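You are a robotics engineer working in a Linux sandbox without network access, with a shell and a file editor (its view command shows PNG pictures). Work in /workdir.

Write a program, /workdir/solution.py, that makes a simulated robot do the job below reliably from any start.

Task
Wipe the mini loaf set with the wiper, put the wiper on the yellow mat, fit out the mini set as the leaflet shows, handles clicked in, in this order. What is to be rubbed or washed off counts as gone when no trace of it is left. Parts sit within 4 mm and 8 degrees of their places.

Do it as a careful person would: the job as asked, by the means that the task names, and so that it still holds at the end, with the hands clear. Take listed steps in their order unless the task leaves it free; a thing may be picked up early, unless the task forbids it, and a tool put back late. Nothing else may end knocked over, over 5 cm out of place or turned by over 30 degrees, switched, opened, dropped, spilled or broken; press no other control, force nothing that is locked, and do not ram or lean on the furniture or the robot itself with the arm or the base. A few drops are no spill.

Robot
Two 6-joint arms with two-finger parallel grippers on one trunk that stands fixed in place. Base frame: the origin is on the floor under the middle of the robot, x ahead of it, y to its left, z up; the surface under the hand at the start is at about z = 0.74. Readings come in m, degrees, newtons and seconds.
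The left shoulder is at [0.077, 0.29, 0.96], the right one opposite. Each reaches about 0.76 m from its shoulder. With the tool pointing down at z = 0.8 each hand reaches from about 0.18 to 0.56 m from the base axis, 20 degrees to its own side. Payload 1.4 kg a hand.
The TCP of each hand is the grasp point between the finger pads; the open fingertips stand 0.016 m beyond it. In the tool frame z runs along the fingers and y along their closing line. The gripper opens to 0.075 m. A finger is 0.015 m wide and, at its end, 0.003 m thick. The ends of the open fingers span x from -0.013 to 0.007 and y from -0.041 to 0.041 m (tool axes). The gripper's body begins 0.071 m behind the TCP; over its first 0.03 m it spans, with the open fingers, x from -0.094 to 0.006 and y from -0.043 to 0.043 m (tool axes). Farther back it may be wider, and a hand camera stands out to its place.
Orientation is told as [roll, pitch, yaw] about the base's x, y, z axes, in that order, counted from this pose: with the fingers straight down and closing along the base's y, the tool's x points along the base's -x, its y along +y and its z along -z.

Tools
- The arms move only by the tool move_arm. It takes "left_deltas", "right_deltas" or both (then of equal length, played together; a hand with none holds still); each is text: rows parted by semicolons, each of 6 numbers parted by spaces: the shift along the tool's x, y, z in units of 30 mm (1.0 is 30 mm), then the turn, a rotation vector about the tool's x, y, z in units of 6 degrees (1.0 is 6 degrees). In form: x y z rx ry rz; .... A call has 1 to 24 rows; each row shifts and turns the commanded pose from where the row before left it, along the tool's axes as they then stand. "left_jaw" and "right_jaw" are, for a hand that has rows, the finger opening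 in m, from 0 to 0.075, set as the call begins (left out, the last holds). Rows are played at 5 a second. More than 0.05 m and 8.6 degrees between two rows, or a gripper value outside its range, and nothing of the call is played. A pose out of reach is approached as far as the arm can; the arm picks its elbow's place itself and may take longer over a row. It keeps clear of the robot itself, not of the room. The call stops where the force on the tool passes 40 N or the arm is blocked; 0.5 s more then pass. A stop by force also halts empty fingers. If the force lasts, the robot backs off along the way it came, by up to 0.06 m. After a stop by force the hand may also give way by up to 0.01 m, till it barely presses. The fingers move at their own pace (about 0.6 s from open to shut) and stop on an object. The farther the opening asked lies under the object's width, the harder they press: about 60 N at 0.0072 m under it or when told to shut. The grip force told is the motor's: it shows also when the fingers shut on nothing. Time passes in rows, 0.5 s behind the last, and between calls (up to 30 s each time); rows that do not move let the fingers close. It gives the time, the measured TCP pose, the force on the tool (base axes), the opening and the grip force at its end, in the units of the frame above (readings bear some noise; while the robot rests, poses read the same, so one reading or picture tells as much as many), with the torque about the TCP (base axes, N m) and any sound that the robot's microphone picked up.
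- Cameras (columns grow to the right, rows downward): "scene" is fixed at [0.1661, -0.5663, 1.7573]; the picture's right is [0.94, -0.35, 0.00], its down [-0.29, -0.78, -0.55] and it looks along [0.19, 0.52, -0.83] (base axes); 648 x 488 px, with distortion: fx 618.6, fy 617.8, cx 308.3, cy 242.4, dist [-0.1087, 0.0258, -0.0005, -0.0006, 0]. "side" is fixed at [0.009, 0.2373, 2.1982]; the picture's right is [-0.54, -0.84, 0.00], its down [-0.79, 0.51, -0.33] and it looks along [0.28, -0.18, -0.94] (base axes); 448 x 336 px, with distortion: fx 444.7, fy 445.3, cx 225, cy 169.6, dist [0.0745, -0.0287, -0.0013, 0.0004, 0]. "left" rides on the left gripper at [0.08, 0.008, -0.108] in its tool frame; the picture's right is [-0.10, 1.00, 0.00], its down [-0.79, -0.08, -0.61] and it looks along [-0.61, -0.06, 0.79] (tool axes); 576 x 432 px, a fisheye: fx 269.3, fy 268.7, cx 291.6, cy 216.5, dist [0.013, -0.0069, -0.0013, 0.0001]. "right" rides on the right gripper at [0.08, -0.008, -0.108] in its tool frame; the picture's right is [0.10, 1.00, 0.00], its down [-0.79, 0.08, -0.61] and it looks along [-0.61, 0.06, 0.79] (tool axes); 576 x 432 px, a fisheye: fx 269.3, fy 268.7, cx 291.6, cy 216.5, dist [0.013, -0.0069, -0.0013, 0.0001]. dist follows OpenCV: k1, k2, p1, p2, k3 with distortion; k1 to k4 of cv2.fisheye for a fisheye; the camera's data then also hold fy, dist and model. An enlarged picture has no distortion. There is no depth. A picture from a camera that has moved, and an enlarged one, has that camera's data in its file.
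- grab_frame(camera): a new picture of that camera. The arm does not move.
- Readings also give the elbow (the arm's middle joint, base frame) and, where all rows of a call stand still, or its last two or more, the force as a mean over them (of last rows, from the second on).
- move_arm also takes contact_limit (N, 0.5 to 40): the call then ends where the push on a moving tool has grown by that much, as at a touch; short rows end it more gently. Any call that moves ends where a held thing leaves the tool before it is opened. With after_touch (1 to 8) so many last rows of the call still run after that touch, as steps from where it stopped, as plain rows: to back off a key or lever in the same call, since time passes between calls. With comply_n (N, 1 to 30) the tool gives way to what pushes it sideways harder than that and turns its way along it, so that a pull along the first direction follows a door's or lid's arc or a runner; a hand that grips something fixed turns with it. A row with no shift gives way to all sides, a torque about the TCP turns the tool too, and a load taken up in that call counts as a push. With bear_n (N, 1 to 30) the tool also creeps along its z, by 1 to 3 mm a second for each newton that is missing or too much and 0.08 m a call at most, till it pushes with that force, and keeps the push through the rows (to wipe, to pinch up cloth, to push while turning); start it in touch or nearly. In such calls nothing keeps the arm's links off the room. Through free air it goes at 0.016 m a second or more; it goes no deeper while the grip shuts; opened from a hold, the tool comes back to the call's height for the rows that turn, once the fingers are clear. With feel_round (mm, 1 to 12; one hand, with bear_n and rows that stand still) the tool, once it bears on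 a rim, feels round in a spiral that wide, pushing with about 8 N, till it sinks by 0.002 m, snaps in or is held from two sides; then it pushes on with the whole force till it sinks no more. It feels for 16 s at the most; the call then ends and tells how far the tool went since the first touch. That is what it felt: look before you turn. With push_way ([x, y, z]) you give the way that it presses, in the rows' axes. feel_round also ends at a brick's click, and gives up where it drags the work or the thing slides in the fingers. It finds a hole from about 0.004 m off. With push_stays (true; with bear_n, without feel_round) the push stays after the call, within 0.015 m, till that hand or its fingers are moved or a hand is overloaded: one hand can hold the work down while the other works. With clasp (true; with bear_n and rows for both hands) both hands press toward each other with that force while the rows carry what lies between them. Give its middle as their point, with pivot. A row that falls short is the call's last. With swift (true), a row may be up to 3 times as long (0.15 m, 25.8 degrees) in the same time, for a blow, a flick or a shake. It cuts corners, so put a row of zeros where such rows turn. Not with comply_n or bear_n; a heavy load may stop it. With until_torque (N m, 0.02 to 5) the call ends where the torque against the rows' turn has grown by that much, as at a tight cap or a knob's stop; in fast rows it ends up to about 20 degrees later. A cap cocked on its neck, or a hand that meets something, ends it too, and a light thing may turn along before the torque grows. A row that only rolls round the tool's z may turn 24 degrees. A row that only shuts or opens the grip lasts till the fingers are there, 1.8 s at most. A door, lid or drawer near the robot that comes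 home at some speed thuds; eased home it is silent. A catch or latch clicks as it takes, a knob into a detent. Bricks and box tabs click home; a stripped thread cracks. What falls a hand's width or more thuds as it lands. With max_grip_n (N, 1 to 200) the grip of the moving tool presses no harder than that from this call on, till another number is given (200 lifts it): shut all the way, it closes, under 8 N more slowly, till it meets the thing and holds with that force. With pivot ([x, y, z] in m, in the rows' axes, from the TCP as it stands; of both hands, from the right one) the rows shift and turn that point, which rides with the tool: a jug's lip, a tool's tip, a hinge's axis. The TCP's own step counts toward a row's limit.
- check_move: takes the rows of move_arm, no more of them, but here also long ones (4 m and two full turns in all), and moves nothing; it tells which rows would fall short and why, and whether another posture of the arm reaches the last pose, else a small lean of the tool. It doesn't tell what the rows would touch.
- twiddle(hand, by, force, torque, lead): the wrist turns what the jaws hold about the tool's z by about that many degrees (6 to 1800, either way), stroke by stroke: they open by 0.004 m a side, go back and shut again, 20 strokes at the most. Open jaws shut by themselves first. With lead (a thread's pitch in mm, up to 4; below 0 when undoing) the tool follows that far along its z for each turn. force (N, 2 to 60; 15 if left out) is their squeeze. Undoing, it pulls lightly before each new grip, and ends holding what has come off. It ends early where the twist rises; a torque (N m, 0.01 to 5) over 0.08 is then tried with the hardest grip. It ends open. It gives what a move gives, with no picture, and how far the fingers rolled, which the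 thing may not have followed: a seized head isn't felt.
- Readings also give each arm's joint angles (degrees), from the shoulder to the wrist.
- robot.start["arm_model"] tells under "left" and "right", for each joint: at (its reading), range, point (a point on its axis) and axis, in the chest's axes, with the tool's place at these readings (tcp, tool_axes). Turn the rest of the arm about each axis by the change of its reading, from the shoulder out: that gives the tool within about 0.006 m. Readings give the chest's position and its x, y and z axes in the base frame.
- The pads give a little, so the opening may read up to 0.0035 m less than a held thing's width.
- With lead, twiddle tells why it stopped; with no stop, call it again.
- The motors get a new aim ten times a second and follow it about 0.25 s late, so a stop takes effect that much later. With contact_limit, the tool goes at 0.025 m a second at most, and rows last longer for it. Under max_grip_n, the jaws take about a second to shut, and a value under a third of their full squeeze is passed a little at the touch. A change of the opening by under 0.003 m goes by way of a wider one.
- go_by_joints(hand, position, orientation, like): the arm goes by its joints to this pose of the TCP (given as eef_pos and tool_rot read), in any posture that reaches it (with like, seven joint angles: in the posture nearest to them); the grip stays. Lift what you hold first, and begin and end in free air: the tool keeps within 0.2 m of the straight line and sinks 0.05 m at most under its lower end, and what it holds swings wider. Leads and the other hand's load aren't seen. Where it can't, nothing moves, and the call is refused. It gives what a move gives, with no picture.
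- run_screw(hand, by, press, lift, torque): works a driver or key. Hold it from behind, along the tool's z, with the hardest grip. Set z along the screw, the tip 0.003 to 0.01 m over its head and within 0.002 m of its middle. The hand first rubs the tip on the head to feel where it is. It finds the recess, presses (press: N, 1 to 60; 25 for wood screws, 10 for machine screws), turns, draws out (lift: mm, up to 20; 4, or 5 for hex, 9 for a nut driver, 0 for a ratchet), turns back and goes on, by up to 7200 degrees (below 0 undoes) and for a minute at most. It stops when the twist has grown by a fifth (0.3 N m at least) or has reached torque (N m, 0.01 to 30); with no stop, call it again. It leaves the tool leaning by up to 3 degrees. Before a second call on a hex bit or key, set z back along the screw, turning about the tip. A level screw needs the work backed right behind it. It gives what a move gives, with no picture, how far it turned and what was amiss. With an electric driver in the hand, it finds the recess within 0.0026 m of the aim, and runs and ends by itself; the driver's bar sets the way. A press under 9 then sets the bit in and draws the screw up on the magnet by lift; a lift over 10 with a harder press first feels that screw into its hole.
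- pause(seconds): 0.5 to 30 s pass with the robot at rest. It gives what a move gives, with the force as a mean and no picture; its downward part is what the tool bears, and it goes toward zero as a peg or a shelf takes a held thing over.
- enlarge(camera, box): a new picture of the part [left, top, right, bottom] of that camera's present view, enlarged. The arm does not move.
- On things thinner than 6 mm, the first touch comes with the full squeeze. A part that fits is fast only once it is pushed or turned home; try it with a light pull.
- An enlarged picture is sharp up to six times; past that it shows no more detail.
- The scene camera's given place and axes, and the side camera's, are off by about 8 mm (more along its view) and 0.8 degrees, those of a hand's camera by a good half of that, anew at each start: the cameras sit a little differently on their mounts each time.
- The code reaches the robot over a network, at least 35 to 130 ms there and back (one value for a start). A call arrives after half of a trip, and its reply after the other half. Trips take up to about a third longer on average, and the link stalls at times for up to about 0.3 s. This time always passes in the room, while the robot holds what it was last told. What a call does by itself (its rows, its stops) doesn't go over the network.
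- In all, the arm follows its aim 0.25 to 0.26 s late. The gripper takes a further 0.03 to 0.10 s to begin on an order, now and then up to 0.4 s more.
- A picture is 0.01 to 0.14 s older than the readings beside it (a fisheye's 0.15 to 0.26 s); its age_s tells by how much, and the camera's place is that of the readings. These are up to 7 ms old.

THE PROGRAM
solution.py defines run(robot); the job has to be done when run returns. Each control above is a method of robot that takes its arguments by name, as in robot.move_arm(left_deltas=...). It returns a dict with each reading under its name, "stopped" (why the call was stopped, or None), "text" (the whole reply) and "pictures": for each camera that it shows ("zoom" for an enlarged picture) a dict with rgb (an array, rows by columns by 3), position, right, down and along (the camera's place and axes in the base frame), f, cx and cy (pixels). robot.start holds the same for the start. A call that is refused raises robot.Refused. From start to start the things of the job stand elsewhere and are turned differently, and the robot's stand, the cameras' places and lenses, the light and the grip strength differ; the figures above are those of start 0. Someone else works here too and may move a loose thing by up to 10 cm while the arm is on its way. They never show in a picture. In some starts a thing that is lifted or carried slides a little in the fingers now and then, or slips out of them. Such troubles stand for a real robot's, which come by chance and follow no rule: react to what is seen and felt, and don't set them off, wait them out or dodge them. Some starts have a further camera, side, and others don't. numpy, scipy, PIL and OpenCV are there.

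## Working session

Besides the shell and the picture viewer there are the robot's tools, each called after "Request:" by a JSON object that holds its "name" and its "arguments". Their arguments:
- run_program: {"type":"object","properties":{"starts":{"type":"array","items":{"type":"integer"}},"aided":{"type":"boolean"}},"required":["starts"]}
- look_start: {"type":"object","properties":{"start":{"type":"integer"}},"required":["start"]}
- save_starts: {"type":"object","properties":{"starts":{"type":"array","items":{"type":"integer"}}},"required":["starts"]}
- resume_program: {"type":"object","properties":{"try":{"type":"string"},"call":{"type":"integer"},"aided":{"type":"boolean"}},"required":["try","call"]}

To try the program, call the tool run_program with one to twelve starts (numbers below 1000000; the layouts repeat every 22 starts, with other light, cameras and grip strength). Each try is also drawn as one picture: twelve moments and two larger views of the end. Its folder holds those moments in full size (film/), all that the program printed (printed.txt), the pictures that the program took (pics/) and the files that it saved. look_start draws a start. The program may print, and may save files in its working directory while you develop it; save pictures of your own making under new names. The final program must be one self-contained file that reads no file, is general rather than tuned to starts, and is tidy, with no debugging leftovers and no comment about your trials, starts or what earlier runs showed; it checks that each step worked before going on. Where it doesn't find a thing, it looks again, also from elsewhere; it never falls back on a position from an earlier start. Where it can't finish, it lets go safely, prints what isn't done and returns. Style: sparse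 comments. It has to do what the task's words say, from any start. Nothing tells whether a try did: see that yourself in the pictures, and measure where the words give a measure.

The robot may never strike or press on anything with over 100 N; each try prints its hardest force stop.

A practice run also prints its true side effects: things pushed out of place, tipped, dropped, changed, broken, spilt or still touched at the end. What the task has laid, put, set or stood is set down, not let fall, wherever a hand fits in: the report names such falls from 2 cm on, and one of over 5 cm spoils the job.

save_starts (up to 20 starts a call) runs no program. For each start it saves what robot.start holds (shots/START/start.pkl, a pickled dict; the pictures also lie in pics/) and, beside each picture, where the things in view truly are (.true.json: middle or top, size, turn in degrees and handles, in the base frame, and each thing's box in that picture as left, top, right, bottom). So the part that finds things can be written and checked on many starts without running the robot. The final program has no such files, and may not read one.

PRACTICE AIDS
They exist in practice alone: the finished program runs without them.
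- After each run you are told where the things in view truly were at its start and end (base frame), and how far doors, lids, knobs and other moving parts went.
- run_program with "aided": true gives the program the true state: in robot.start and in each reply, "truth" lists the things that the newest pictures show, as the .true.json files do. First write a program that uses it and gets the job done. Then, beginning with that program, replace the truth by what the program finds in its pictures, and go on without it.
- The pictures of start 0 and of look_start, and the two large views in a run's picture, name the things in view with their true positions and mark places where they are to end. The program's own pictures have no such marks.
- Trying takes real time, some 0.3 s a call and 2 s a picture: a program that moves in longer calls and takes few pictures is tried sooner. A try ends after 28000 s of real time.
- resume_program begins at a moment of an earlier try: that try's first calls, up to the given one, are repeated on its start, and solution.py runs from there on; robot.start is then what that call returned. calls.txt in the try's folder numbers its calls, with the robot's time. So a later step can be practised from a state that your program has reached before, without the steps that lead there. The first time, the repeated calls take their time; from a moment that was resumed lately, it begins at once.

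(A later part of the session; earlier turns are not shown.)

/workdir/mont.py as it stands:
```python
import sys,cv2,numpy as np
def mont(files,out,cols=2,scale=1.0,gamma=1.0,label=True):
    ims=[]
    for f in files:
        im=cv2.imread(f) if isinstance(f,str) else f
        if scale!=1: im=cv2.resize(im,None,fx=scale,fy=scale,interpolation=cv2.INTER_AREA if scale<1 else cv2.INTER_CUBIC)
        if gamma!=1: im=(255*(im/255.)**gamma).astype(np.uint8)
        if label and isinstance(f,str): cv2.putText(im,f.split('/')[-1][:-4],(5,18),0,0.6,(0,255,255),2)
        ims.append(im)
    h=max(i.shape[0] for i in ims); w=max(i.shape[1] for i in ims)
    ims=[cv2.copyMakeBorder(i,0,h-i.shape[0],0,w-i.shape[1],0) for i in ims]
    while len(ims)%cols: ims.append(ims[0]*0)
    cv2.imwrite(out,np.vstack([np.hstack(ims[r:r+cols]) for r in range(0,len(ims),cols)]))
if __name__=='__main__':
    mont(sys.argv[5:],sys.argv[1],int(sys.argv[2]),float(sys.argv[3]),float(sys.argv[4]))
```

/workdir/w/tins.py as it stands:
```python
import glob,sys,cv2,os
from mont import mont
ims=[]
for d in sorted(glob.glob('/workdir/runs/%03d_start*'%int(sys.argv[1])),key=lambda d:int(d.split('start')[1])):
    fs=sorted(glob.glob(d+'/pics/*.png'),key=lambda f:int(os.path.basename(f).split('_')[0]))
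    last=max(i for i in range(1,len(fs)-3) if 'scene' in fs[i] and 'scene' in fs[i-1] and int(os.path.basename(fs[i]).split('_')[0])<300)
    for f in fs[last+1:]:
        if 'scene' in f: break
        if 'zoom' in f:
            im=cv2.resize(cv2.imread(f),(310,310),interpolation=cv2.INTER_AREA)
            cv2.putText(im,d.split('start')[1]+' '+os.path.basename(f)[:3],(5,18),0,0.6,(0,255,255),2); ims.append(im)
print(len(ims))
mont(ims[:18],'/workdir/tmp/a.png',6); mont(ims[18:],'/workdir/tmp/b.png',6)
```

```bash
cd /workdir && cat src/d_belief.py src/e_arm.py
```

```text
# ---------------------------------------------------------------- what is known

class Belief:
    """One Gaussian over the errors of the arms, the cameras and the things."""

    def __init__(self):
        self.cov, self.parts = np.zeros((0, 0)), []

    def renew(self, part, cov):
        if part not in self.parts:
            part.slots = np.arange(len(cov)) + len(self.cov)
            self.cov = np.pad(self.cov, (0, len(cov)))
            self.parts.append(part)
        self.cov[part.slots], self.cov[:, part.slots] = 0, 0
        self.loosen(part.slots, cov)

    def loosen(self, slots, cov, keep=1.0):
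        self.cov[slots] *= keep
        self.cov[:, slots] *= keep
        self.cov[np.ix_(slots, slots)] += cov

    def slope(self, predict, parts):
        H, back = np.zeros((6, len(self.cov))), inv(predict())
        for part in parts:
            for slot, step in zip(part.slots, 1e-6 * np.eye(len(part.slots))):
                part.nudge(step)
                H[:, slot] = untwist(back @ predict()) / 1e-6
                part.nudge(-step)
        return H

    def measure(self, predict, parts, noise, fitter):
        """Gives the expected pose and its covariance to fitter and takes up the fit that it returns."""
        prior, H = predict(), self.slope(predict, parts)
        link = self.cov @ H.T
        S = H @ link + 1e-14 * np.eye(6)
        fit = fitter(prior, S + noise)
        if fit:
            weigh = inv(S + noise)
            goal = prior @ twist(S @ weigh @ untwist(inv(prior) @ fit.T))
            for _ in range(3):
                step = link @ np.linalg.solve(S, untwist(inv(predict()) @ goal))
                for part in self.parts:
                    part.nudge(step[part.slots])
            gain = link @ weigh
            self.cov -= gain @ (S + noise - fit.cov) @ gain.T
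        return fit


class Thing:
    """A rigid thing. Its place is in the frame of what holds it (an arm, another thing or the base); None when lost."""

    def __init__(self, kind):
        self.kind, self.name, self.shape = kind, kind.name, kind.shape
        self.place = self.holder = None
        self.done = self.traced = self.clicked = False

    @property
    def pose(self):
        return self.place if self.holder is None else self.holder.pose @ self.place

    @property
    def slotted(self):
        return self.kind is DIVIDER and self.holder is not None and tilt_of(self.place) < 15

    @property
    def stance(self):
        """Its pose, less the lean that a slot allows."""
        return upright(self.pose @ offset(z=9)) @ offset(z=-9) if self.slotted else self.pose

    def points(self):
        return apply(self.pose, self.shape.P)

    def nudge(self, step):
        if self.place is not None:
            self.place = self.place @ twist(step)


class FixedCamera:
    def __init__(self, name, picture, belief):
        self.name, self.lens = name, View(picture)
        self.camera = self.lens.told
        belief.renew(self, spread([6, 6, 12], 0.6))

    def nudge(self, step):
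        self.camera = self.camera @ twist(step)

    def faces(self):
        return NO_FACES


# ---------------------------------------------------------------- arms

LINKS = np.array([0.264, 0.2522, 0.074])
HAND = np.array([0.044, 0.0, 0.1664])
BACKLASH = np.radians(0.14)
FRICTION = np.radians([0.27, 0.38, 0.24, 0.12, 0.22, 0.27])
STIFFNESS = np.repeat([80.0, 10.0], 3)


def joint_angles(T):
    """Angles of the six joints for tool poses in the shoulder's frame, and the degrees left before a limit."""
    x, z = T[..., :3, 0], T[..., :3, 2]
    W = T[..., :3, 3] - T[..., :3, :3] @ HAND
    swing = np.arctan2(W[..., 1], W[..., 0])
    c, s, (upper, fore, wrist) = np.cos(swing), np.sin(swing), LINKS
    pitch = np.arctan2(z[..., 0] * c + z[..., 1] * s, -z[..., 2])
    r, h = np.hypot(W[..., 0], W[..., 1]) - wrist * np.sin(pitch) - 0.02, W[..., 2] + wrist * np.cos(pitch)
    stretch = (r * r + h * h - upper ** 2 - fore ** 2) / (2 * upper * fore)
    elbow = np.arccos(np.clip(stretch, -1, 0.97))
    shoulder = np.arctan2(r, h) - np.arctan2(fore * np.sin(elbow), upper + fore * np.cos(elbow))
    ahead = np.stack([c * np.cos(pitch), s * np.cos(pitch), np.sin(pitch)], -1)
    q = np.stack([swing, shoulder, elbow, np.pi - pitch - shoulder - elbow, np.arcsin(z[..., 1] * c - z[..., 0] * s),
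                  np.arctan2((np.cross(x, ahead) * z).sum(-1), -(ahead * x).sum(-1))], -1)
    d = np.degrees(q)
    left = [(0.95 - stretch) * 120, 150 - d[..., 2], 82 - np.abs(d[..., 3] - 13.76), 80 - np.abs(d[..., 4]),
            111 - np.abs(d[..., 5]), 100 - np.abs(d[..., 0])]
    return q, np.min(left, 0)


def linkage(q):
    """Tool poses in the shoulder's frame for angles of the joints."""
    bends, d = np.cumsum(q[..., 1:4], -1), np.degrees(q)
    r, h = 0.02 + np.sin(bends) @ LINKS, np.cos(bends) @ LINKS
    R = turn('z', d[..., 0]) @ turn('y', d[..., 1:4].sum(-1) - 180) @ turn('x', d[..., 4]) @ DOWN @ turn('z', d[..., 5])
    return frame(np.stack([r * np.cos(q[..., 0]), r * np.sin(q[..., 0]), h], -1) + R @ HAND, R)


def give(q, force):
    """By how much the joints give while the fingertips press with a force."""
    at = apply(linkage(q + 1e-5 * np.eye(7, 6)), [[0, 0, 0.016]])[:, 0]
    return (at[:6] - at[6]) / 1e-5 @ force / STIFFNESS


class Arm:
    """An arm with its camera. It learns how its true pose differs from its readings and moves by the true one."""
    DRIFT = spread(0.5, 0.1)

    def __init__(self, robot, name, belief):
        self.robot, self.name, self.belief = robot, name, belief
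        self.side = s = 1 if name == 'left' else -1
        self.shoulder = frame([0.06, 0.3 * s, 0.96])
        self.lens = View(robot.start['pictures'][name])
        axes = [[-0.0976 * s, 0.9952, 0], [-0.7867, -0.0772 * s, -0.6124], [-0.6095, -0.0597 * s, 0.7905]]
        self.mount = frame([0.08, 0.0078 * s, -0.1074], Rotation.from_matrix(np.transpose(axes)).as_matrix())
        # joint zeros, sag of three joints, the base's place, the camera's seat, and what changes from move to move
        self.errors = np.r_[np.zeros(6), 0, 0.02, 0.035, np.zeros(18)]
        belief.renew(self, block_diag(np.diag(np.radians([1, 1.5, 1.5, 2.5, 2, 2]) ** 2), 0.02 ** 2 * np.eye(3),
                                      spread(7, 0.4), spread([2.7, 2.7, 6], 0.3), self.DRIFT))
        self.q, self.rested, self.parked = None, True, False
        self.held, self.grip_width, self.heard = None, 0.0, ''
        self.read(robot.start)
        self.command, self.meant, self.bias, self.adrift = self.reading, self.q, np.zeros(6), True

    def nudge(self, step):
        self.errors = self.errors + step

    def read(self, reply):
        R = Rotation.from_euler('xyz', reply[self.name + '_tool_rot'], degrees=True).as_matrix() @ DOWN
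        self.reading = frame(reply[self.name + '_eef_pos'], R)
        q = joint_angles(inv(self.shoulder) @ self.reading)[0]
        if self.q is not None:
            q[0] = np.clip(self.q[0], q[0] - BACKLASH, q[0] + BACKLASH)
        self.q, self.width = q, reply[self.name + '_gripper_width']
        self.heard += reply.get('text', '')
        self.force, self.torque = np.array(reply[self.name + '_wrist_force']), np.array(reply[self.name + '_torque'])  # dev

    def misreading(self, q):
        """By how much the joints truly stand beyond their readings."""
        levers = np.sin(np.cumsum(q[..., 1:4], -1)) * (LINKS + [0, 0, 0.056])
        error = np.zeros_like(q) + self.errors[:6]
        error[..., 1:4] += self.errors[6:9] * np.cumsum(levers[..., ::-1], -1)[..., ::-1]
        return error

    def placed(self, q):
        """The true poses of the tool at these readings of the joints."""
        return self.shoulder @ twist(self.errors[9:15]) @ linkage(q + self.misreading(q)) @ twist(self.errors[21:])

    def angles(self, T):
        """The readings at which the tool truly has the poses T, and the degrees left before a limit."""
        true, slack = joint_angles(inv(self.shoulder @ twist(self.errors[9:15])) @ T @ inv(twist(self.errors[21:])))
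        inward = -self.side * np.degrees(true[..., 0])
        return true - self.misreading(true - self.misreading(true)), np.minimum(slack, 3 * (65 - inward))

    @property
    def pose(self):
        return self.placed(self.q)

    @property
    def eye(self):
        return self.mount @ twist(self.errors[15:21])

    @property
    def camera(self):
        return self.pose @ self.eye

    def faces(self):
        return apply(inv(self.eye), gripper_faces(self.width))

    def send(self, commands, jaw=None, **options):
        """Plays commanded poses as rows; False where the call was cut short."""
        self.rested = self.parked = False
        for first in range(0, len(commands), 24):
            rows = []
            for T in commands[first:first + 24]:
                step = untwist(inv(self.command) @ T) / np.repeat([0.03, np.radians(6)], 3)
                rows.append(' '.join('%.5f' % v for v in step))
                self.command = T
            if jaw is not None:
                options[self.name + '_jaw'] = float(np.clip(jaw, 0, 0.075))
            reply = self.robot.move_arm(**{self.name + '_deltas': ';'.join(rows)}, **options)
            self.read(reply)
            if reply['stopped'] or 'out of reach' in reply['text']:
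                self.command, self.meant, self.adrift = self.reading, self.q, True
                return False
        return True

    def play(self, path, free=True, force=(0, 0, 0), **options):
        """Follows joint angles, leading each joint by its friction and its give; in free air it learns what is left."""
        start, before, swing, commands = self.pose, self.q, self.q[0], [self.command]
        for q in path:
            way = np.tanh((q - before) / np.radians(0.08))
            T = self.shoulder @ linkage(q + self.bias + way * FRICTION + give(q, force))
            n = int(max(np.divide(gap(commands[-1], T), (48, 8.4)))) + 1
            commands += [between(commands[-1], T, (i + 1) / n) for i in range(n)]
            before, swing = q, np.clip(swing, q[0] - 3 * BACKLASH, q[0] + 3 * BACKLASH)
        self.q = np.r_[swing, self.q[1:]]
        whole = self.send(commands[1:], **options)
        log_move(self, path, way, free)  # dev
        moved = gap(start, self.pose)[0]
        if whole:
            self.meant = path[-1]
            if free:
                self.bias = np.clip(self.bias * np.exp(-moved / 200) + 0.6 * (self.meant - self.q), -0.035, 0.035)
        keep = np.exp(-0.02 - moved / 80)
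        self.errors[21:] *= keep
        self.belief.loosen(self.slots[21:], (1 - keep ** 2) * self.DRIFT, keep)
        return whole

    def line(self, *goals, step=15, **options):
        """Straight ways through true poses, at most step mm a row."""
        path, A = [], self.placed(self.meant)
        for B in goals:
            n = int(max(np.divide(gap(A, B), (step, min(7, step / 2))))) + 1
            path += [between(A, B, (i + 1) / n) for i in range(n)]
            A = B
        return self.play(self.angles(np.array(path))[0], **options)

    def reach(self, goal, mm=1.2, tries=3):
        for _ in range(tries):
            self.line(goal, step=12)
            if gap(self.pose, goal)[0] < mm:
                break

    def jaws(self, opening, **options):
        return self.send([self.command], opening, **options)

    def regain(self):
        """Makes the commanded pose known again; the hand has to be in free air."""
        angles = Rotation.from_matrix(self.command[:3, :3] @ DOWN).as_euler('xyz', degrees=True)
        try:
            self.read(self.robot.go_by_joints(hand=self.name, position=self.command[:3, 3].tolist(),
                                              orientation=angles.tolist()))
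            self.adrift, self.rested, self.bias = False, False, np.zeros(6)
        except self.robot.Refused:
            pass


# ---------------------------------------------------------------- keeping clear

def hand_balls(opening):
    """Centres and radii of balls along the edges of the fingers, the gripper's body, the wrist and the camera."""
    y, balls = opening / MM / 2, []
    for z, back, thick in ((15, -7, 3), (8, -13, 4.3), (0, -19, 5.7), (-10, -28, 7.5), (-22, -41, 12),
                           (-36, -62, 17.5), (-50, -84, 23)):
        for k in (-1, 1):
            balls += [(x, k * (y + t), z, 1) for x, t in ((6, 1), (6, thick - 1), (back / 2, thick - 1), (back, 1.5))]
    side = max(y + 14, 38)
    balls += [(x, k * side, z, 13) for x in (-2, -30, -58, -86) for k in (-1, 0, 1) for z in (-72, -94)]
    balls += [(-44, 0, -130, 38), (-85, 0, -125, 22), (-44, 0, -175, 50), (87, 0, -116, 21)]
    balls += [(x, 0, -122, 9) for x in (10, 30, 50)]
    balls = np.array(balls, float) * MM
    return balls[:, :3], balls[:, 3]


class Room:
    """The solid boxes of things as they stand, and the table."""

    def __init__(self, things, table=TABLE):
        self.table = table
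        self.seats = np.concatenate([np.zeros((0, 4, 4))] + [t.pose @ t.shape.seats for t in things])
        self.halves = np.concatenate([np.zeros((0, 3))] + [t.shape.halves for t in things])

    def clearance(self, P, radii=0.0):
        """In mm and up to 30, for each group of balls; the last axis but one runs over a group."""
        least = np.minimum(P[..., 2] - self.table - radii, 0.03).astype(np.float32)
        radii, flat_least = np.broadcast_to(radii, least.shape).ravel(), least.reshape(-1)
        x, y, z = P.reshape(-1, 3).T.astype(np.float32)
        for T, half in zip(self.seats, self.halves):
            c, size = T[:3, 3], np.abs(T[:3, :3]) @ half + 0.03
            near = np.flatnonzero(z - radii < c[2] + size[2])
            near = near[(np.abs(x[near] - c[0]) < size[0] + radii[near]) & (np.abs(y[near] - c[1]) < size[1] + radii[near])]
            out = np.abs((np.stack([x[near], y[near], z[near]], 1) - c) @ T[:3, :3]) - half
            d = norm(np.maximum(out, 0), axis=1) + np.minimum(out.max(1), 0) - radii[near]
            flat_least[near] = np.minimum(flat_least[near], d)
        return least.min(-1) / MM

    def heights(self, P):
        """The top of what stands over points of the ground."""
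        top = np.full(P.shape[:-1], self.table)
        for T, half in zip(self.seats, self.halves):
            up = T[2, :3] + 1e-9
            low, high = ((k * np.sign(up) * half - apply(inv(T), P)) / up for k in (-1, 1))
            top = np.where(low.max(-1) < high.min(-1), np.maximum(top, high.min(-1)), top)
        return top

    def strain(self, arm, T, opening, least=0.0):
        """What speaks against tool poses: nearness to the arm's limits and to things; infinite where they fail."""
        slack = arm.angles(T)[1]
        cost, fine = np.full(slack.shape, np.inf), slack > 0
        centres, radii = hand_balls(opening)
        clear = np.concatenate([self.clearance(apply(part, centres), radii)
                                for part in np.array_split(T[fine], fine.sum() // 3000 + 1)]) - least
        cost[fine] = np.where(clear > 0, (np.maximum(24 - slack[fine], 0) / 10) ** 2 + (np.maximum(5 - clear, 0) / 3) ** 2,
                              np.inf)
        return cost
```

```bash
cd /workdir && cat src/c_shapes.py; cat w/sab.py w/r2.py w/r1.py mk; ./py w/tins.py 36; ls runs 2>/dev/null | tail -5; ls
```

```text
# ---------------------------------------------------------------- shapes (mm, z from the table or the thing's foot)

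PITCH = 98.0
RIM_X, RIM_Y, RIM_Z, BEAD = 80.2, 37.3, 55.9, 2.3
TIN_X, TIN_Y, TIN_Z = 71.0, 28.0, 7.5
SOCKET_X, SOCKET_Y, SOCKET_Z, BAR_Z = 40.0, 151.9, 46.7, 60.6


def set_shape():
    s = Shape()
    bead = [(BEAD * np.cos(a), RIM_Z + BEAD * np.sin(a)) for a in np.radians(np.arange(-60, 300, 60))]
    for y in (-PITCH, 0, PITCH):
        for out, z in bead[:5]:
            for k in (-1, 1):
                s.line((7 - RIM_X, y + k * (RIM_Y + out), z), (RIM_X - 7, y + k * (RIM_Y + out), z), 'rim', n=14)
                s.line((k * (RIM_X + out), y - RIM_Y + 7, z), (k * (RIM_X + out), y + RIM_Y - 7, z), 'rim', n=9)
        rings = [oblong(-RIM_X - out, RIM_X + out, y - RIM_Y - out, y + RIM_Y + out, z) for out, z in bead]
        for i in range(3):
            s.band(rings[i], rings[i + 3])
        bottom = oblong(-TIN_X, TIN_X, y - TIN_Y, y + TIN_Y, TIN_Z)
        s.band(bottom, rings[5])
        s.face(*bottom)
        for k in (-1, 1):
            s.solid(-RIM_X, RIM_X, 0, k * 3.5, 0, 51, offset(0, y + k * TIN_Y, TIN_Z, turn('x', -k * 8)))
            s.solid(0, k * 3.5, -RIM_Y, RIM_Y, 0, 51, offset(k * TIN_X, y, TIN_Z, turn('y', k * 8)))
    s.solid(-96, 90, -157, 157, 0, TIN_Z)
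    s.solid(-96, -80, -157, 157, 0, 22)
    # the leaflet leans back from just behind the set
    s.solid(0, 350, -215, 215, -30, 0, offset(96, 0, 0, turn('y', -52)))
    for k in (-1, 1):
        for x, y, z in ((80.3, 147, SOCKET_Z), (77.8, 144.5, SOCKET_Z), (80.3, 147, 22)):
            s.line((k * x, -147, z), (k * x, 147, z), 'strap', n=36)
            s.line((-78, k * y, z), (78, k * y, z), 'strap', n=20)
        s.solid(-80.3, 80.3, k * 140, k * 147, 0, SOCKET_Z)
        for x in (-SOCKET_X, SOCKET_X):
            y = k * SOCKET_Y
            s.ring((x, y, SOCKET_Z), 5.1, 'socket', 12)
            s.ring((x, y, SOCKET_Z), 3.0, 'socket', 8)
            s.line((x, y, SOCKET_Z - 22), (x, y, SOCKET_Z - 2), 'socket', 5.1, n=4)
            s.line((np.sign(x) * 80.3, k * 147, 22), (np.sign(x) * 80.3, k * 147, SOCKET_Z), 'strap', n=5)
            s.box(x - 3.5, x + 3.5, k * 147, k * 155.5, 20, SOCKET_Z)
    s.band(oblong(-80.3, 80.3, -147, 147, 22), oblong(-80.3, 80.3, -147, 147, SOCKET_Z))
    return s


def floor_shape():
    s = Shape()
    for k in (-1, 1):
        s.line((-67, k * 26.9, 6), (67, k * 26.9, 6), 'edge', n=26)
        s.line((k * 70, -24, 6), (k * 70, 24, 6), 'edge', n=12)
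        for x in (18, 32, 46, 60):
            for y in (-14, 0, 14):
                s.ring((k * x, y, 6), 2.55, 'hole', 6)
        s.line((k * 4.5, -20, 23.8), (k * 4.5, 20, 23.8), 'cheek', n=10)
        for y in (-20, 20):
            s.line((k * 4.5, y, 6), (k * 4.5, y, 23.8), 'cheek', n=4)
    s.box(-4.5, 4.5, -20, 20, 6, 23.8)
    s.face(*oblong(-70, 70, -26.9, 26.9, 6))
    s.solid(-70, 70, -26.9, 26.9, 0, 6)
    return s


def lid_shape():
    s = Shape()
    for k in (-1, 1):
        s.line((-84, k * 41.9, 9.4), (84.5, k * 41.9, 9.4), 'edge', n=32)
        s.line((-84, k * 41.9, 0), (84.5, k * 41.9, 0), 'foot', n=16)
        s.line((84.5, k * 41.9, 1), (84.5, k * 41.9, 8.4), 'foot', n=3)
        s.line((-84, k * 20, 9.4), (-84, k * 41.9, 9.4), 'edge', n=6)
        for x in (-83.6, -81.1):
            s.line((x, k * 20, 10.4), (x, k * 20, 28.3), 'tab', n=4)
    s.line((84.5, -41.9, 9.4), (84.5, 41.9, 9.4), 'edge', n=24)
    for x in (-83.6, -81.1):
        s.line((x, -20, 29.3), (x, 20, 29.3), 'tab', n=8)
    for x in (-22.6, 25.4):
        s.ring((x, 0, 9.4), 1.85, 'hole', 8)
    s.box(-84, 84.5, -41.9, 41.9, 0, 9.4)
    s.box(-83.6, -81.1, -20, 20, 9.4, 29.3)
    return s


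def rack_shape():
    s = Shape()
    for z, tag, n in ((0, 'foot', 12), (18, 'edge', 24)):
        c = oblong(-55, 55, -130.7, 41, z)
        for i in range(4):
            s.line(c[i - 1], c[i], tag, n=n)
    s.box(-55, 55, -130.7, 41, 0, 18)
    return s


def divider_shape():
    s = Shape()
    for x in (-0.8, 0.8):
        c = [(x, -27.7, 0), (x, 27.7, 0), (x, 31.4, 40), (x, -31.4, 40)]
        for i in range(4):
            s.line(c[i - 1], c[i], 'edge', n=16 if i % 2 else 12)
    for _, y, z in c:
        s.line((-0.5, y, z), (0.5, y, z), 'corner', n=5)
    s.block(oblong(-0.8, 0.8, -27.7, 27.7, 0), oblong(-0.8, 0.8, -31.4, 31.4, 40))
    s.solid(-0.8, 0.8, -31.4, 31.4, 0, 40)
    return s


def handle_shape():
    s, end, core = Shape(), Shape(), Shape()
    end.ring((0, 0, 0), 5.5, 'end', 20)
    core.block(oblong(-29.5, 29.5, -6, 6, -3.3), oblong(-29.5, 29.5, -6, 6, 3.3))
    for x in (-SOCKET_X, SOCKET_X):
        s.line((x, 0, 4), (x, 0, 52), 'leg', 2.35, n=12)
        s.ring((x, 0, 0), 1.0, 'tip', 16)
        s.block(oblong(x - 0.6, x + 0.6, -0.6, 0.6, 0), oblong(x - 1.7, x + 1.7, -1.7, 1.7, 3))
        s.add(end, offset(31 * np.sign(x), 0, BAR_Z, turn('y', 90)))
    s.line((-28, 0, BAR_Z), (28, 0, BAR_Z), 'grip', 7.4, n=12)
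    for roll in (0, 60, 120):
        s.add(core, offset(z=BAR_Z, R=turn('x', roll)))
    s.solid(-42, 42, -2.4, 2.4, 0, 63)
    s.solid(-31, 31, -7, 7, 54, 68)
    return s


SLOTS = offset(np.array([-38, 0, 38]), 0, 4)
HOLES = offset(0, np.array([-70, -112]), 4)


def loaded_rack_shape():
    s = rack_shape()
    for shape, places in ((divider_shape(), SLOTS), (handle_shape(), HOLES)):
        for T in places:
            s.add(shape, T)
    return s


def block_shape(x, y, low, high):
    s = Shape()
    s.solid(-x, x, -y, y, low, high)
    return s


def finger_shape(width):
    """The outline of the open fingers that their camera sees, in the tool's frame."""
    s, y = Shape(), width / MM / 2
    for k in (-1, 1):
        outer = [(x, k * (y + t), z) for x, t, z in
                 ((6.1, 3.35, 13.8), (6.3, 5.65, 0), (6.55, 7.63, -11.8), (7.25, 23.1, -50.8), (7.45, 24, -63))]
        for a, b, n in zip(outer, outer[1:], (5, 5, 18, 5)):
            s.line(a, b, 'edge', n=n)
        s.line((6.05, k * (y + 1.2), 15.8), (6.05, k * (y + 2.4), 15.8), 'tip', n=2)
        if width > 0.05:
            s.line((-12.2, k * (y + 0.26), 8), (-39.2, k * (y + 1.93), -22), 'edge', n=12)
    return s


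def gripper_faces(width):
    """The fingers and the body, a little stouter than they are, in the tool's frame."""
    s, y = Shape(), width / MM / 2
    for k in (-1, 1):
        cuts = [oblong(back, 7.5, k * (y + inner), k * (y + outer), z) for z, back, inner, outer in
                ((17, -7, -0.8, 4.2), (-12, -33, -0.3, 9), (-30, -55, 0, 16.5), (-51, -95, 0, 25), (-72, -95, 0, 26))]
        for lower, upper in zip(cuts, cuts[1:]):
            s.block(lower, upper)
    s.box(-95, 9, -56, 56, -62, -105)
    return s.faces


def truth_of(robot, name):
    names = {'false floor': 'pierced false floor', 'lid': 'mini sliding lid', 'divider': 'tin divider', 'handle': 'carrying handle'}
    return [(np.array(t['centre']) * 1000, t['yaw'], t['tilt']) for t in (robot.truth or []) if t['name'] == names.get(name)]


def sabotage(job, chances, seed, rows=None):
    """Test only: opens the fingers once at some row of a carry."""
    rng, play, state = np.random.default_rng(seed), Arm.play, dict(held=None, left=None)
    rows = rows or {'false floor': 26, 'divider': 32, 'lid': 34, 'handle': 28, 'wiper': 60}

    def new_play(arm, path, free=True, **options):
        t = arm.held
        if t is not None and state['held'] is not t:
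            state['left'] = int(rng.integers(1, rows[t.name])) if rng.random() < chances.get(t.name, 0) and not getattr(t, 'dropped', 0) else None
        if t is not None or not any(a.held for a in job.arms):
            state['held'] = t
        if t is not None and state['left'] is not None:
            k = state['left']
            state['left'] -= len(path)
            if state['left'] < 0:
                state['left'], t.dropped = None, 1
                if k:
                    play(arm, path[:k], False, **options)
                note('SABOTAGE', t.name, mmdeg(inv(flat(0, 0)) @ t.pose))
                arm.jaws(arm.grip_width + (0.03 if t.name == 'wiper' else 0.008))
                arm.jaws(0)
                arm.heard += 'left the tool'
                return False
        return play(arm, path, free, **options)
    Arm.play = new_play
    recover, fit = Job.recover, Job.fit

    def new_recover(self, thing):
        try:
            recover(self, thing)
        finally:
            note('TRUTH', thing.name, 'mine', None if thing.place is None else apply(thing.pose, [0, 0, {'divider': 0.02, 'handle': 0.034, 'lid': 0.015}.get(thing.name, 0.012)]) * 1000,
                 None if thing.place is None else round(tilt_of(thing.pose)), truth_of(self.robot, thing.name))

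    def new_fit(self, things, goal, insert):
        try:
            fit(self, things, goal, insert)
        except Stuck as e:
            note('FAILED', e)
            for t in things:
                if getattr(t, 'dropped', 0) and not t.done and not getattr(t, 'given_up', 0):
                    t.given_up = 1
            goal.failed = 1
    plan = Job.plan
    Job.plan = lambda self, thing, *a: Route(np.inf, self.set) if getattr(thing, 'given_up', 0) or thing.place is None else plan(self, thing, *a)
    Job.recover, Job.fit = new_recover, new_fit


def seed_of(robot):
    return int(abs(robot.start['pictures']['scene']['position'][0]) * 1e6)


def run(robot):
    seed = seed_of(robot)
    staged(robot, ['survey', lambda job: sabotage(job, {'false floor': 0.7, 'divider': 0.55, 'lid': 0.7, 'handle': 0.7}, seed), 'fit_floors', 'fit_dividers', 'fit_lids', 'fit_handles', 'withdraw'])


def run(robot):
    staged(robot, ['survey', 'wipe', 'fit_floors', 'fit_dividers', 'fit_lids', 'fit_handles', 'review', 'withdraw', lambda job: snap(job, 'end', job.set.points())])
#!/bin/bash
cd /workdir
if [ "$1" = final ]; then cat src/[a-y]_*.py | grep -v '# dev$' > solution.py; else cat src/[a-z]_*.py "$@" > solution.py; fi
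python3 -m py_compile solution.py && wc -l solution.py
35
036_start96
036_start97
036_start98
036_start99
037_start98
__pycache__
dev.py
ed.py
fake.py
lg
mk
mont.py
old
pics
py
runs
shots
solution.py
src
src_pre_trace
src_run020
src_run021
src_run023
src_run032
src_run033
src_run034
start0
tmp
w
```

View /workdir/tmp/a.png

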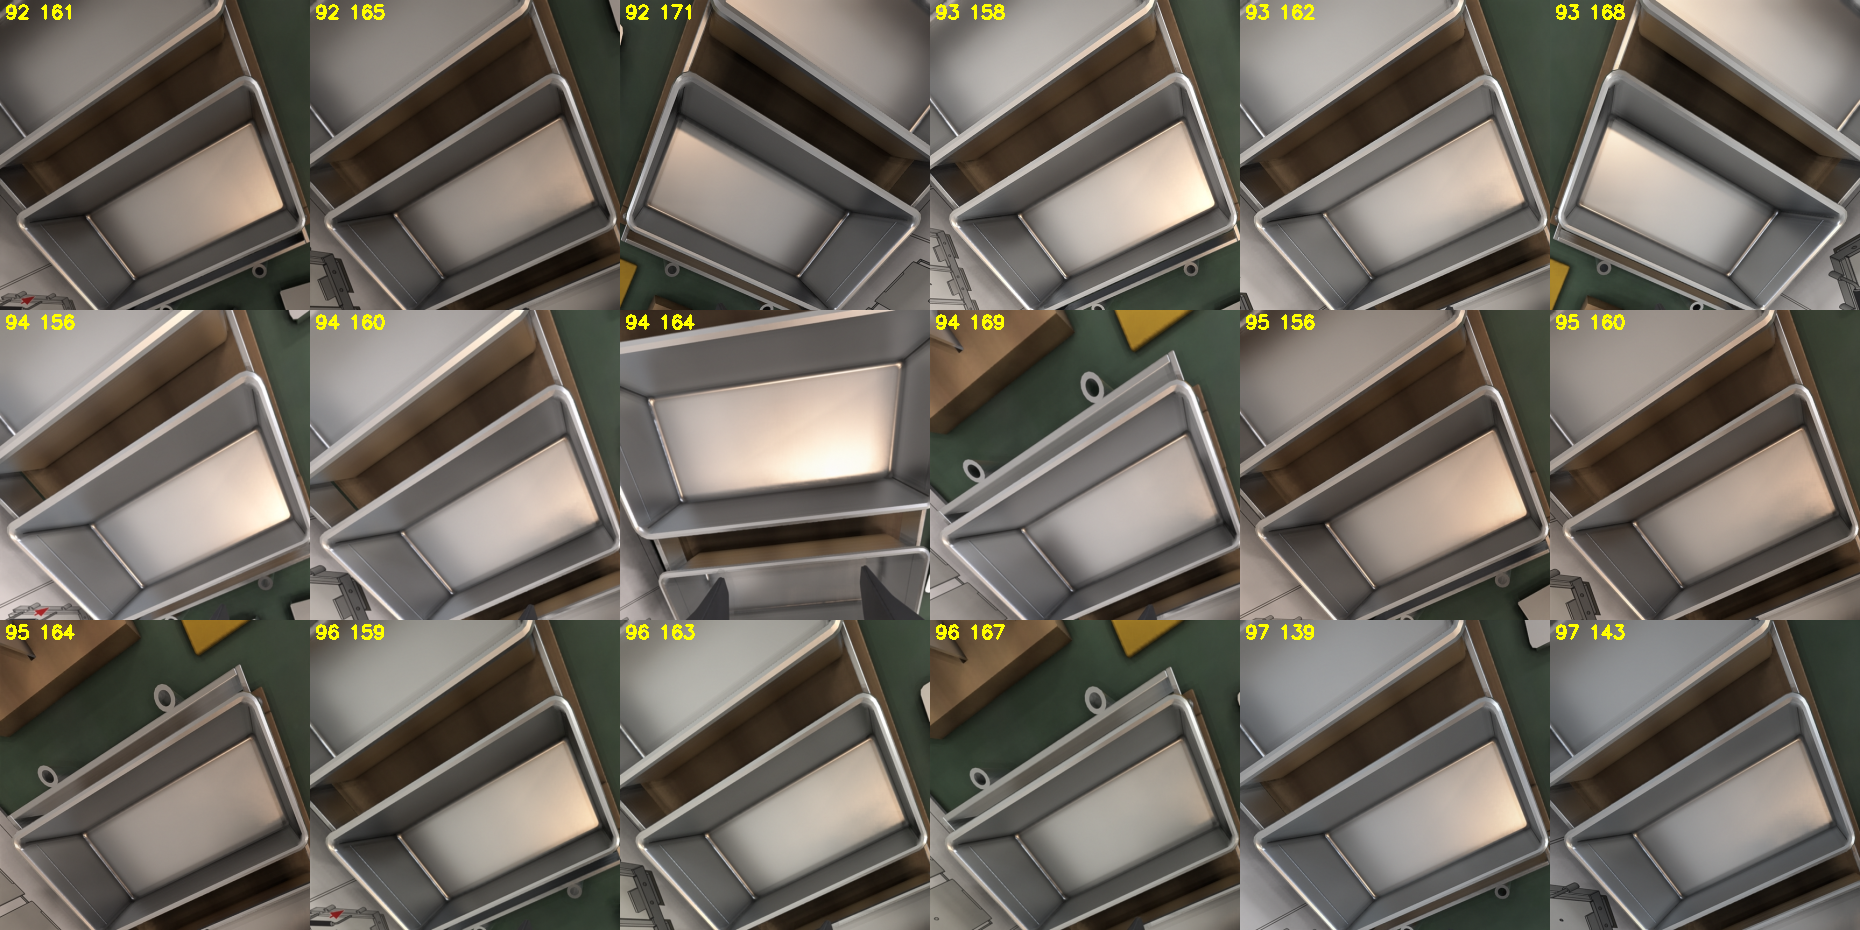

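View /workdir/tmp/b.png

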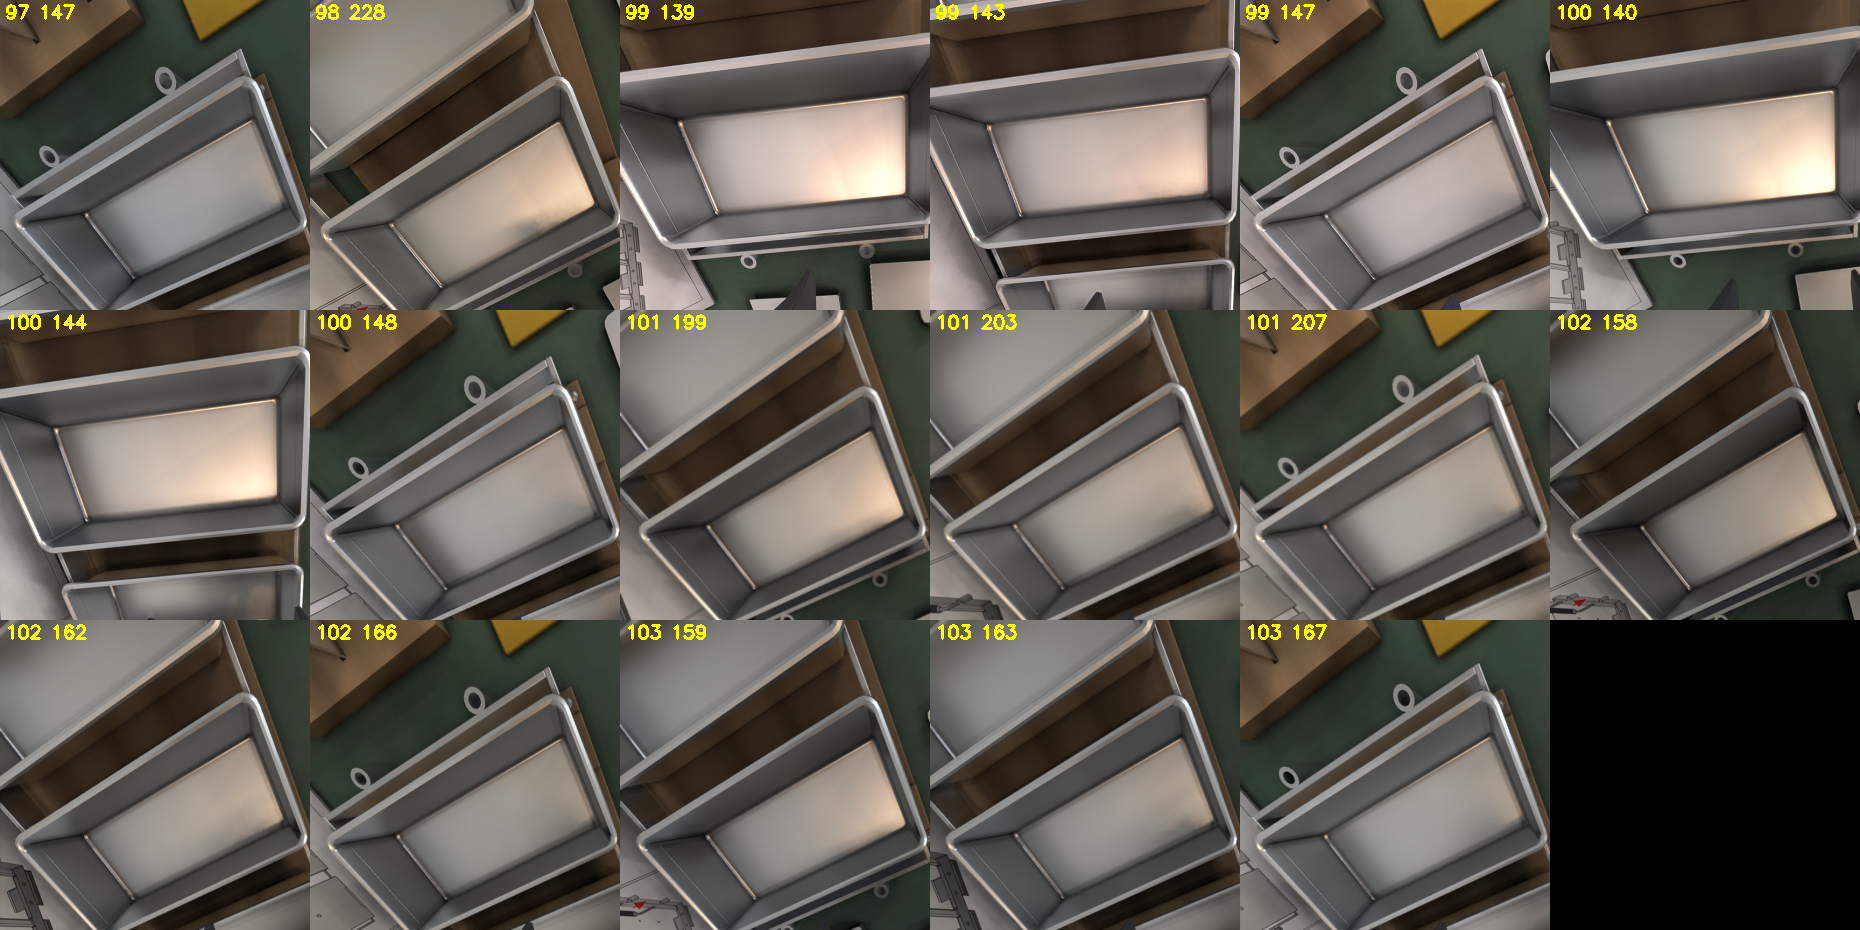

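```bash
cd /workdir && cat w/tins.py; cat src/z_dev.py; ls runs/036_start92 runs/036_start92/film
```

```text
import glob,sys,cv2,os
from mont import mont
ims=[]
for d in sorted(glob.glob('/workdir/runs/%03d_start*'%int(sys.argv[1])),key=lambda d:int(d.split('start')[1])):
    fs=sorted(glob.glob(d+'/pics/*.png'),key=lambda f:int(os.path.basename(f).split('_')[0]))
    last=max(i for i in range(1,len(fs)-3) if 'scene' in fs[i] and 'scene' in fs[i-1] and int(os.path.basename(fs[i]).split('_')[0])<300)
    for f in fs[last+1:]:
        if 'scene' in f: break
        if 'zoom' in f:
            im=cv2.resize(cv2.imread(f),(310,310),interpolation=cv2.INTER_AREA)
            cv2.putText(im,d.split('start')[1]+' '+os.path.basename(f)[:3],(5,18),0,0.6,(0,255,255),2); ims.append(im)
print(len(ims))
mont(ims[:18],'/workdir/tmp/a.png',6); mont(ims[18:],'/workdir/tmp/b.png',6)


# ---------------------------------------------------------------- development only
import pickle, time, os, sys
np.set_printoptions(precision=2, suppress=True, linewidth=170)
DEV = dict(calls=0, n=0, clock=0.0)
LOG = open('log.txt', 'a') if not os.environ.get('OFFLINE') else sys.stdout


def wrap(deg, period=360.0):
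    return (deg + period / 2) % period - period / 2


def mmdeg(T):
    v = untwist(T)
    return np.r_[v[:3] * 1000, np.degrees(v[3:])]


def note(*a, view=None, items=()):
    if view is not None:
        DEV['n'] += 1
        im = (255 * (view.rgb[:, :, ::-1] / 255.) ** 0.7).astype(np.uint8)
        k = 2 if view.fisheye else 1
        im = cv2.resize(im, None, fx=k, fy=k, interpolation=cv2.INTER_CUBIC)
        for shape, T, cover in items:
            uv, n, J, seen = view.samples(shape, T, cover)
            for p in ((uv[seen] + 0.5) * k - 0.5):
                cv2.circle(im, (int(p[0] * 8), int(p[1] * 8)), 8, (0, 0, 255), -1, cv2.LINE_AA, 3)
        cv2.imwrite('v%03d_%d.jpg' % (DEV['calls'], DEV['n']), im)
        a = a + ('[v%03d_%d]' % (DEV['calls'], DEV['n']),)
    print('%d %.0fs' % (DEV['calls'], DEV['clock']), *a, file=LOG, flush=True)


class Counted:
    def __init__(self, robot):
        self.inner, self.start, self.Refused = robot, robot.start, robot.Refused
        self.truth = robot.start.get('truth')

    def __getattr__(self, name):
        if name.startswith('__'):

        def call(**kw):
            DEV['calls'] += 1
            r = getattr(self.inner, name)(**kw)
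            DEV['clock'] = r.get('clock', DEV['clock'])
            self.truth = r.get('truth') or self.truth
            extra = [l for l in r['text'].split('\n') if l and not l.startswith(('clock', 'left_', 'right_', 'chest', 'left joints', 'right joints'))]
            extra = [l for l in extra if not l.startswith('stops so far')]
            if extra and name not in ('grab_frame', 'enlarge'):
                note('TEXT', extra)
            return r
        return call


def freeze(obj):
    """Plain data for the program's objects, so that a later version of the classes can take them up."""
    import io
    class P(pickle.Pickler):
        def persistent_id(self, o):
            if isinstance(o, Counted):
                return 'robot'
            if isinstance(o, Kind) and o.name != 'mat':
                return 'class ' + [k for k, v in globals().items() if v is o][0]
            if isinstance(o, type) and globals().get(o.__name__) is o and o.__module__ == Shape.__module__:
                return 'class ' + o.__name__
    f = io.BytesIO()
    P(f, 2).dump(obj)
    return f.getvalue()


def checkpoint(obj, tag=''):
    if os.environ.get('OFFLINE'):
        return
    for a in obj.arms + obj.fixed:
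        a.lens.grad = a.lens.maps = a.lens.rgb = None
        a.lens.c = {k: v for k, v in a.lens.c.items() if k != 'rgb'}
    open('ck%d.pkl' % DEV['calls'], 'wb').write(freeze((obj, dict(DEV))))
    note('CHECKPOINT', tag)


def keep_case(job, thing, last, spot, change, views):
    if os.environ.get('OFFLINE'):
        return
    for v in views + [change, job.before]:
        v.grad = v.maps = None
    for a in job.arms + job.fixed:
        a.lens.grad = a.lens.maps = a.lens.rgb = None
        a.lens.c = {k: v for k, v in a.lens.c.items() if k != 'rgb'}
    open('case%d.pkl' % DEV['calls'], 'wb').write(freeze((job, thing, last, spot, change, views, job.robot.truth)))
    note('CASE', thing.name, spot * 1000)


def restore(robot, path):
    class U(pickle.Unpickler):
        def persistent_load(self, pid):
            return robot if pid == 'robot' else globals()[pid[6:]]
    obj, dev = U(open('/workdir/runs/' + path, 'rb')).load()
    DEV.update(dev)
    for thing in obj.things:
        thing.shape = thing.kind.shape
    return obj


def snap(cell, tag, points=None, eye=None):
    v = cell.picture(eye or cell.fixed[0], points)
    note('snap', tag, view=v)
    return v


def cube(p, r):
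    return np.array(p) + r * np.array([[a, b, c] for a in (-1, 1) for b in (-1, 1) for c in (-1, 1)])


MOVES = []


def log_move(arm, path, way, free):
    c = joint_angles(inv(arm.shoulder) @ arm.command)[0]
    MOVES.append((DEV['calls'], arm.side, len(path), free, arm.meant, path[-1], way, arm.bias, c, arm.q, np.r_[arm.force, arm.torque]))


def note_fit(cell, view, thing, shape, prior, fit, cover, good):
    if fit.count:
        sd = np.sqrt(np.diag(fit.cov))
        note('see' if good else 'NOSEE', view.eye.name, 'w' if view.fisheye else 'z', thing.name, 's %.2f t %.2f n %d off %.1f' % (fit.score, fit.tab, fit.count, fit.off),
             mmdeg(inv(prior) @ fit.T).round(1), view=view, items=[(shape, fit.T, cover)])


def note_route(route, routes, goal):
    if route.arm is None:
        return note('ROUTE none')
    G = route.grip
    note('ROUTE', route.thing.name, route.arm.name, [round(float(r.cost), 1) for r in routes], 'direct' if route.place is goal else 'stand', 'from', route.thing.pose[:3, 3] * 1000, round(yaw_of(route.thing.pose)),
         'tip', apply(G, [0, 0, 0.016]) * 1000, 'dir', G[:3, 2], 'slant', round(tilt_of(route.start)), round(tilt_of(route.end)), 'to', route.pose[:3, 3] * 1000, round(yaw_of(route.pose)))


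def note_truth(cell):
    names = {'loaf set': 'mini loaf set', 'false floor': 'pierced false floor', 'lid': 'mini sliding lid', 'divider': 'tin divider', 'handle': 'carrying handle', 'mat': 'yellow mat'}
    for thing in cell.known():
        ts = [t for t in (cell.robot.truth or []) if t['name'] == names.get(thing.name)]
        if ts:
            t = min(ts, key=lambda t: norm(np.array(t.get('centre', t.get('top')))[:2] - thing.pose[:2, 3]))
            note('truth', thing.name, (thing.pose[:2, 3] - np.array(t.get('centre', t.get('top')))[:2]) * 1000, round(wrap(yaw_of(thing.pose) - t['yaw'] - 90, 360 if thing.name == 'lid' else 180), 1))


def staged(robot, stages, resume=None):
    import traceback
    robot = Counted(robot)
    job = restore(robot, resume) if resume else Job(robot)
    for stage in stages:
        try:
            t = time.time()
            (getattr(job, stage) if isinstance(stage, str) else lambda: stage(job))()
            checkpoint(job, stage)
        except Exception as e:
            traceback.print_exc(file=LOG)
            note('FAILED', stage, repr(e))
            checkpoint(job, 'failed')
            if any(a.held for a in job.arms) or stage == 'survey':
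                break
    pickle.dump(MOVES, open('moves.pkl', 'wb'))
    print('END', stage)


def which(robot):
    for i in range(22):
        s = pickle.load(open('/workdir/shots/%d/start.pkl' % i, 'rb'))
        if np.allclose(s['pictures']['scene']['position'], robot.start['pictures']['scene']['position'], atol=1e-4):
            return i
runs/036_start92:
calls.txt
film
film.png
pics
printed.txt
solution.py

runs/036_start92/film:
00_0s.png
01_49s.png
02_100s.png
03_165s.png
04_266s.png
05_362s.png
06_467s.png
07_579s.png
08_669s.png
09_791s.png
10_948s.png
11_1051s.png
```

```bash
cd /workdir && cat > w/ends.py <<'E'
import glob,sys,cv2,os
from mont import mont
ims=[]
for d in sorted(glob.glob('/workdir/runs/%03d_start*'%int(sys.argv[1])),key=lambda d:int(d.split('start')[1])):
    fs=sorted(glob.glob(d+'/pics/*scene*.png'),key=lambda f:int(os.path.basename(f).split('_')[0]))
    im=cv2.imread(fs[-1])[80:380,190:520]
    im=cv2.resize(im,None,fx=1.45,fy=1.45,interpolation=cv2.INTER_CUBIC)
    cv2.putText(im,d.split('start')[1],(5,18),0,0.6,(0,255,255),2); ims.append(im)
mont(ims,'/workdir/tmp/a.png',4)
E
./py w/ends.py 36; ls runs | awk -F_ '{print $1}' | uniq -c | tail -14
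```

```text
      1 024
      1 025
      1 026
      2 027
      8 028
      8 029
      1 030
      4 031
     12 032
     12 033
     12 034
      1 035
     12 036
      1 037
```

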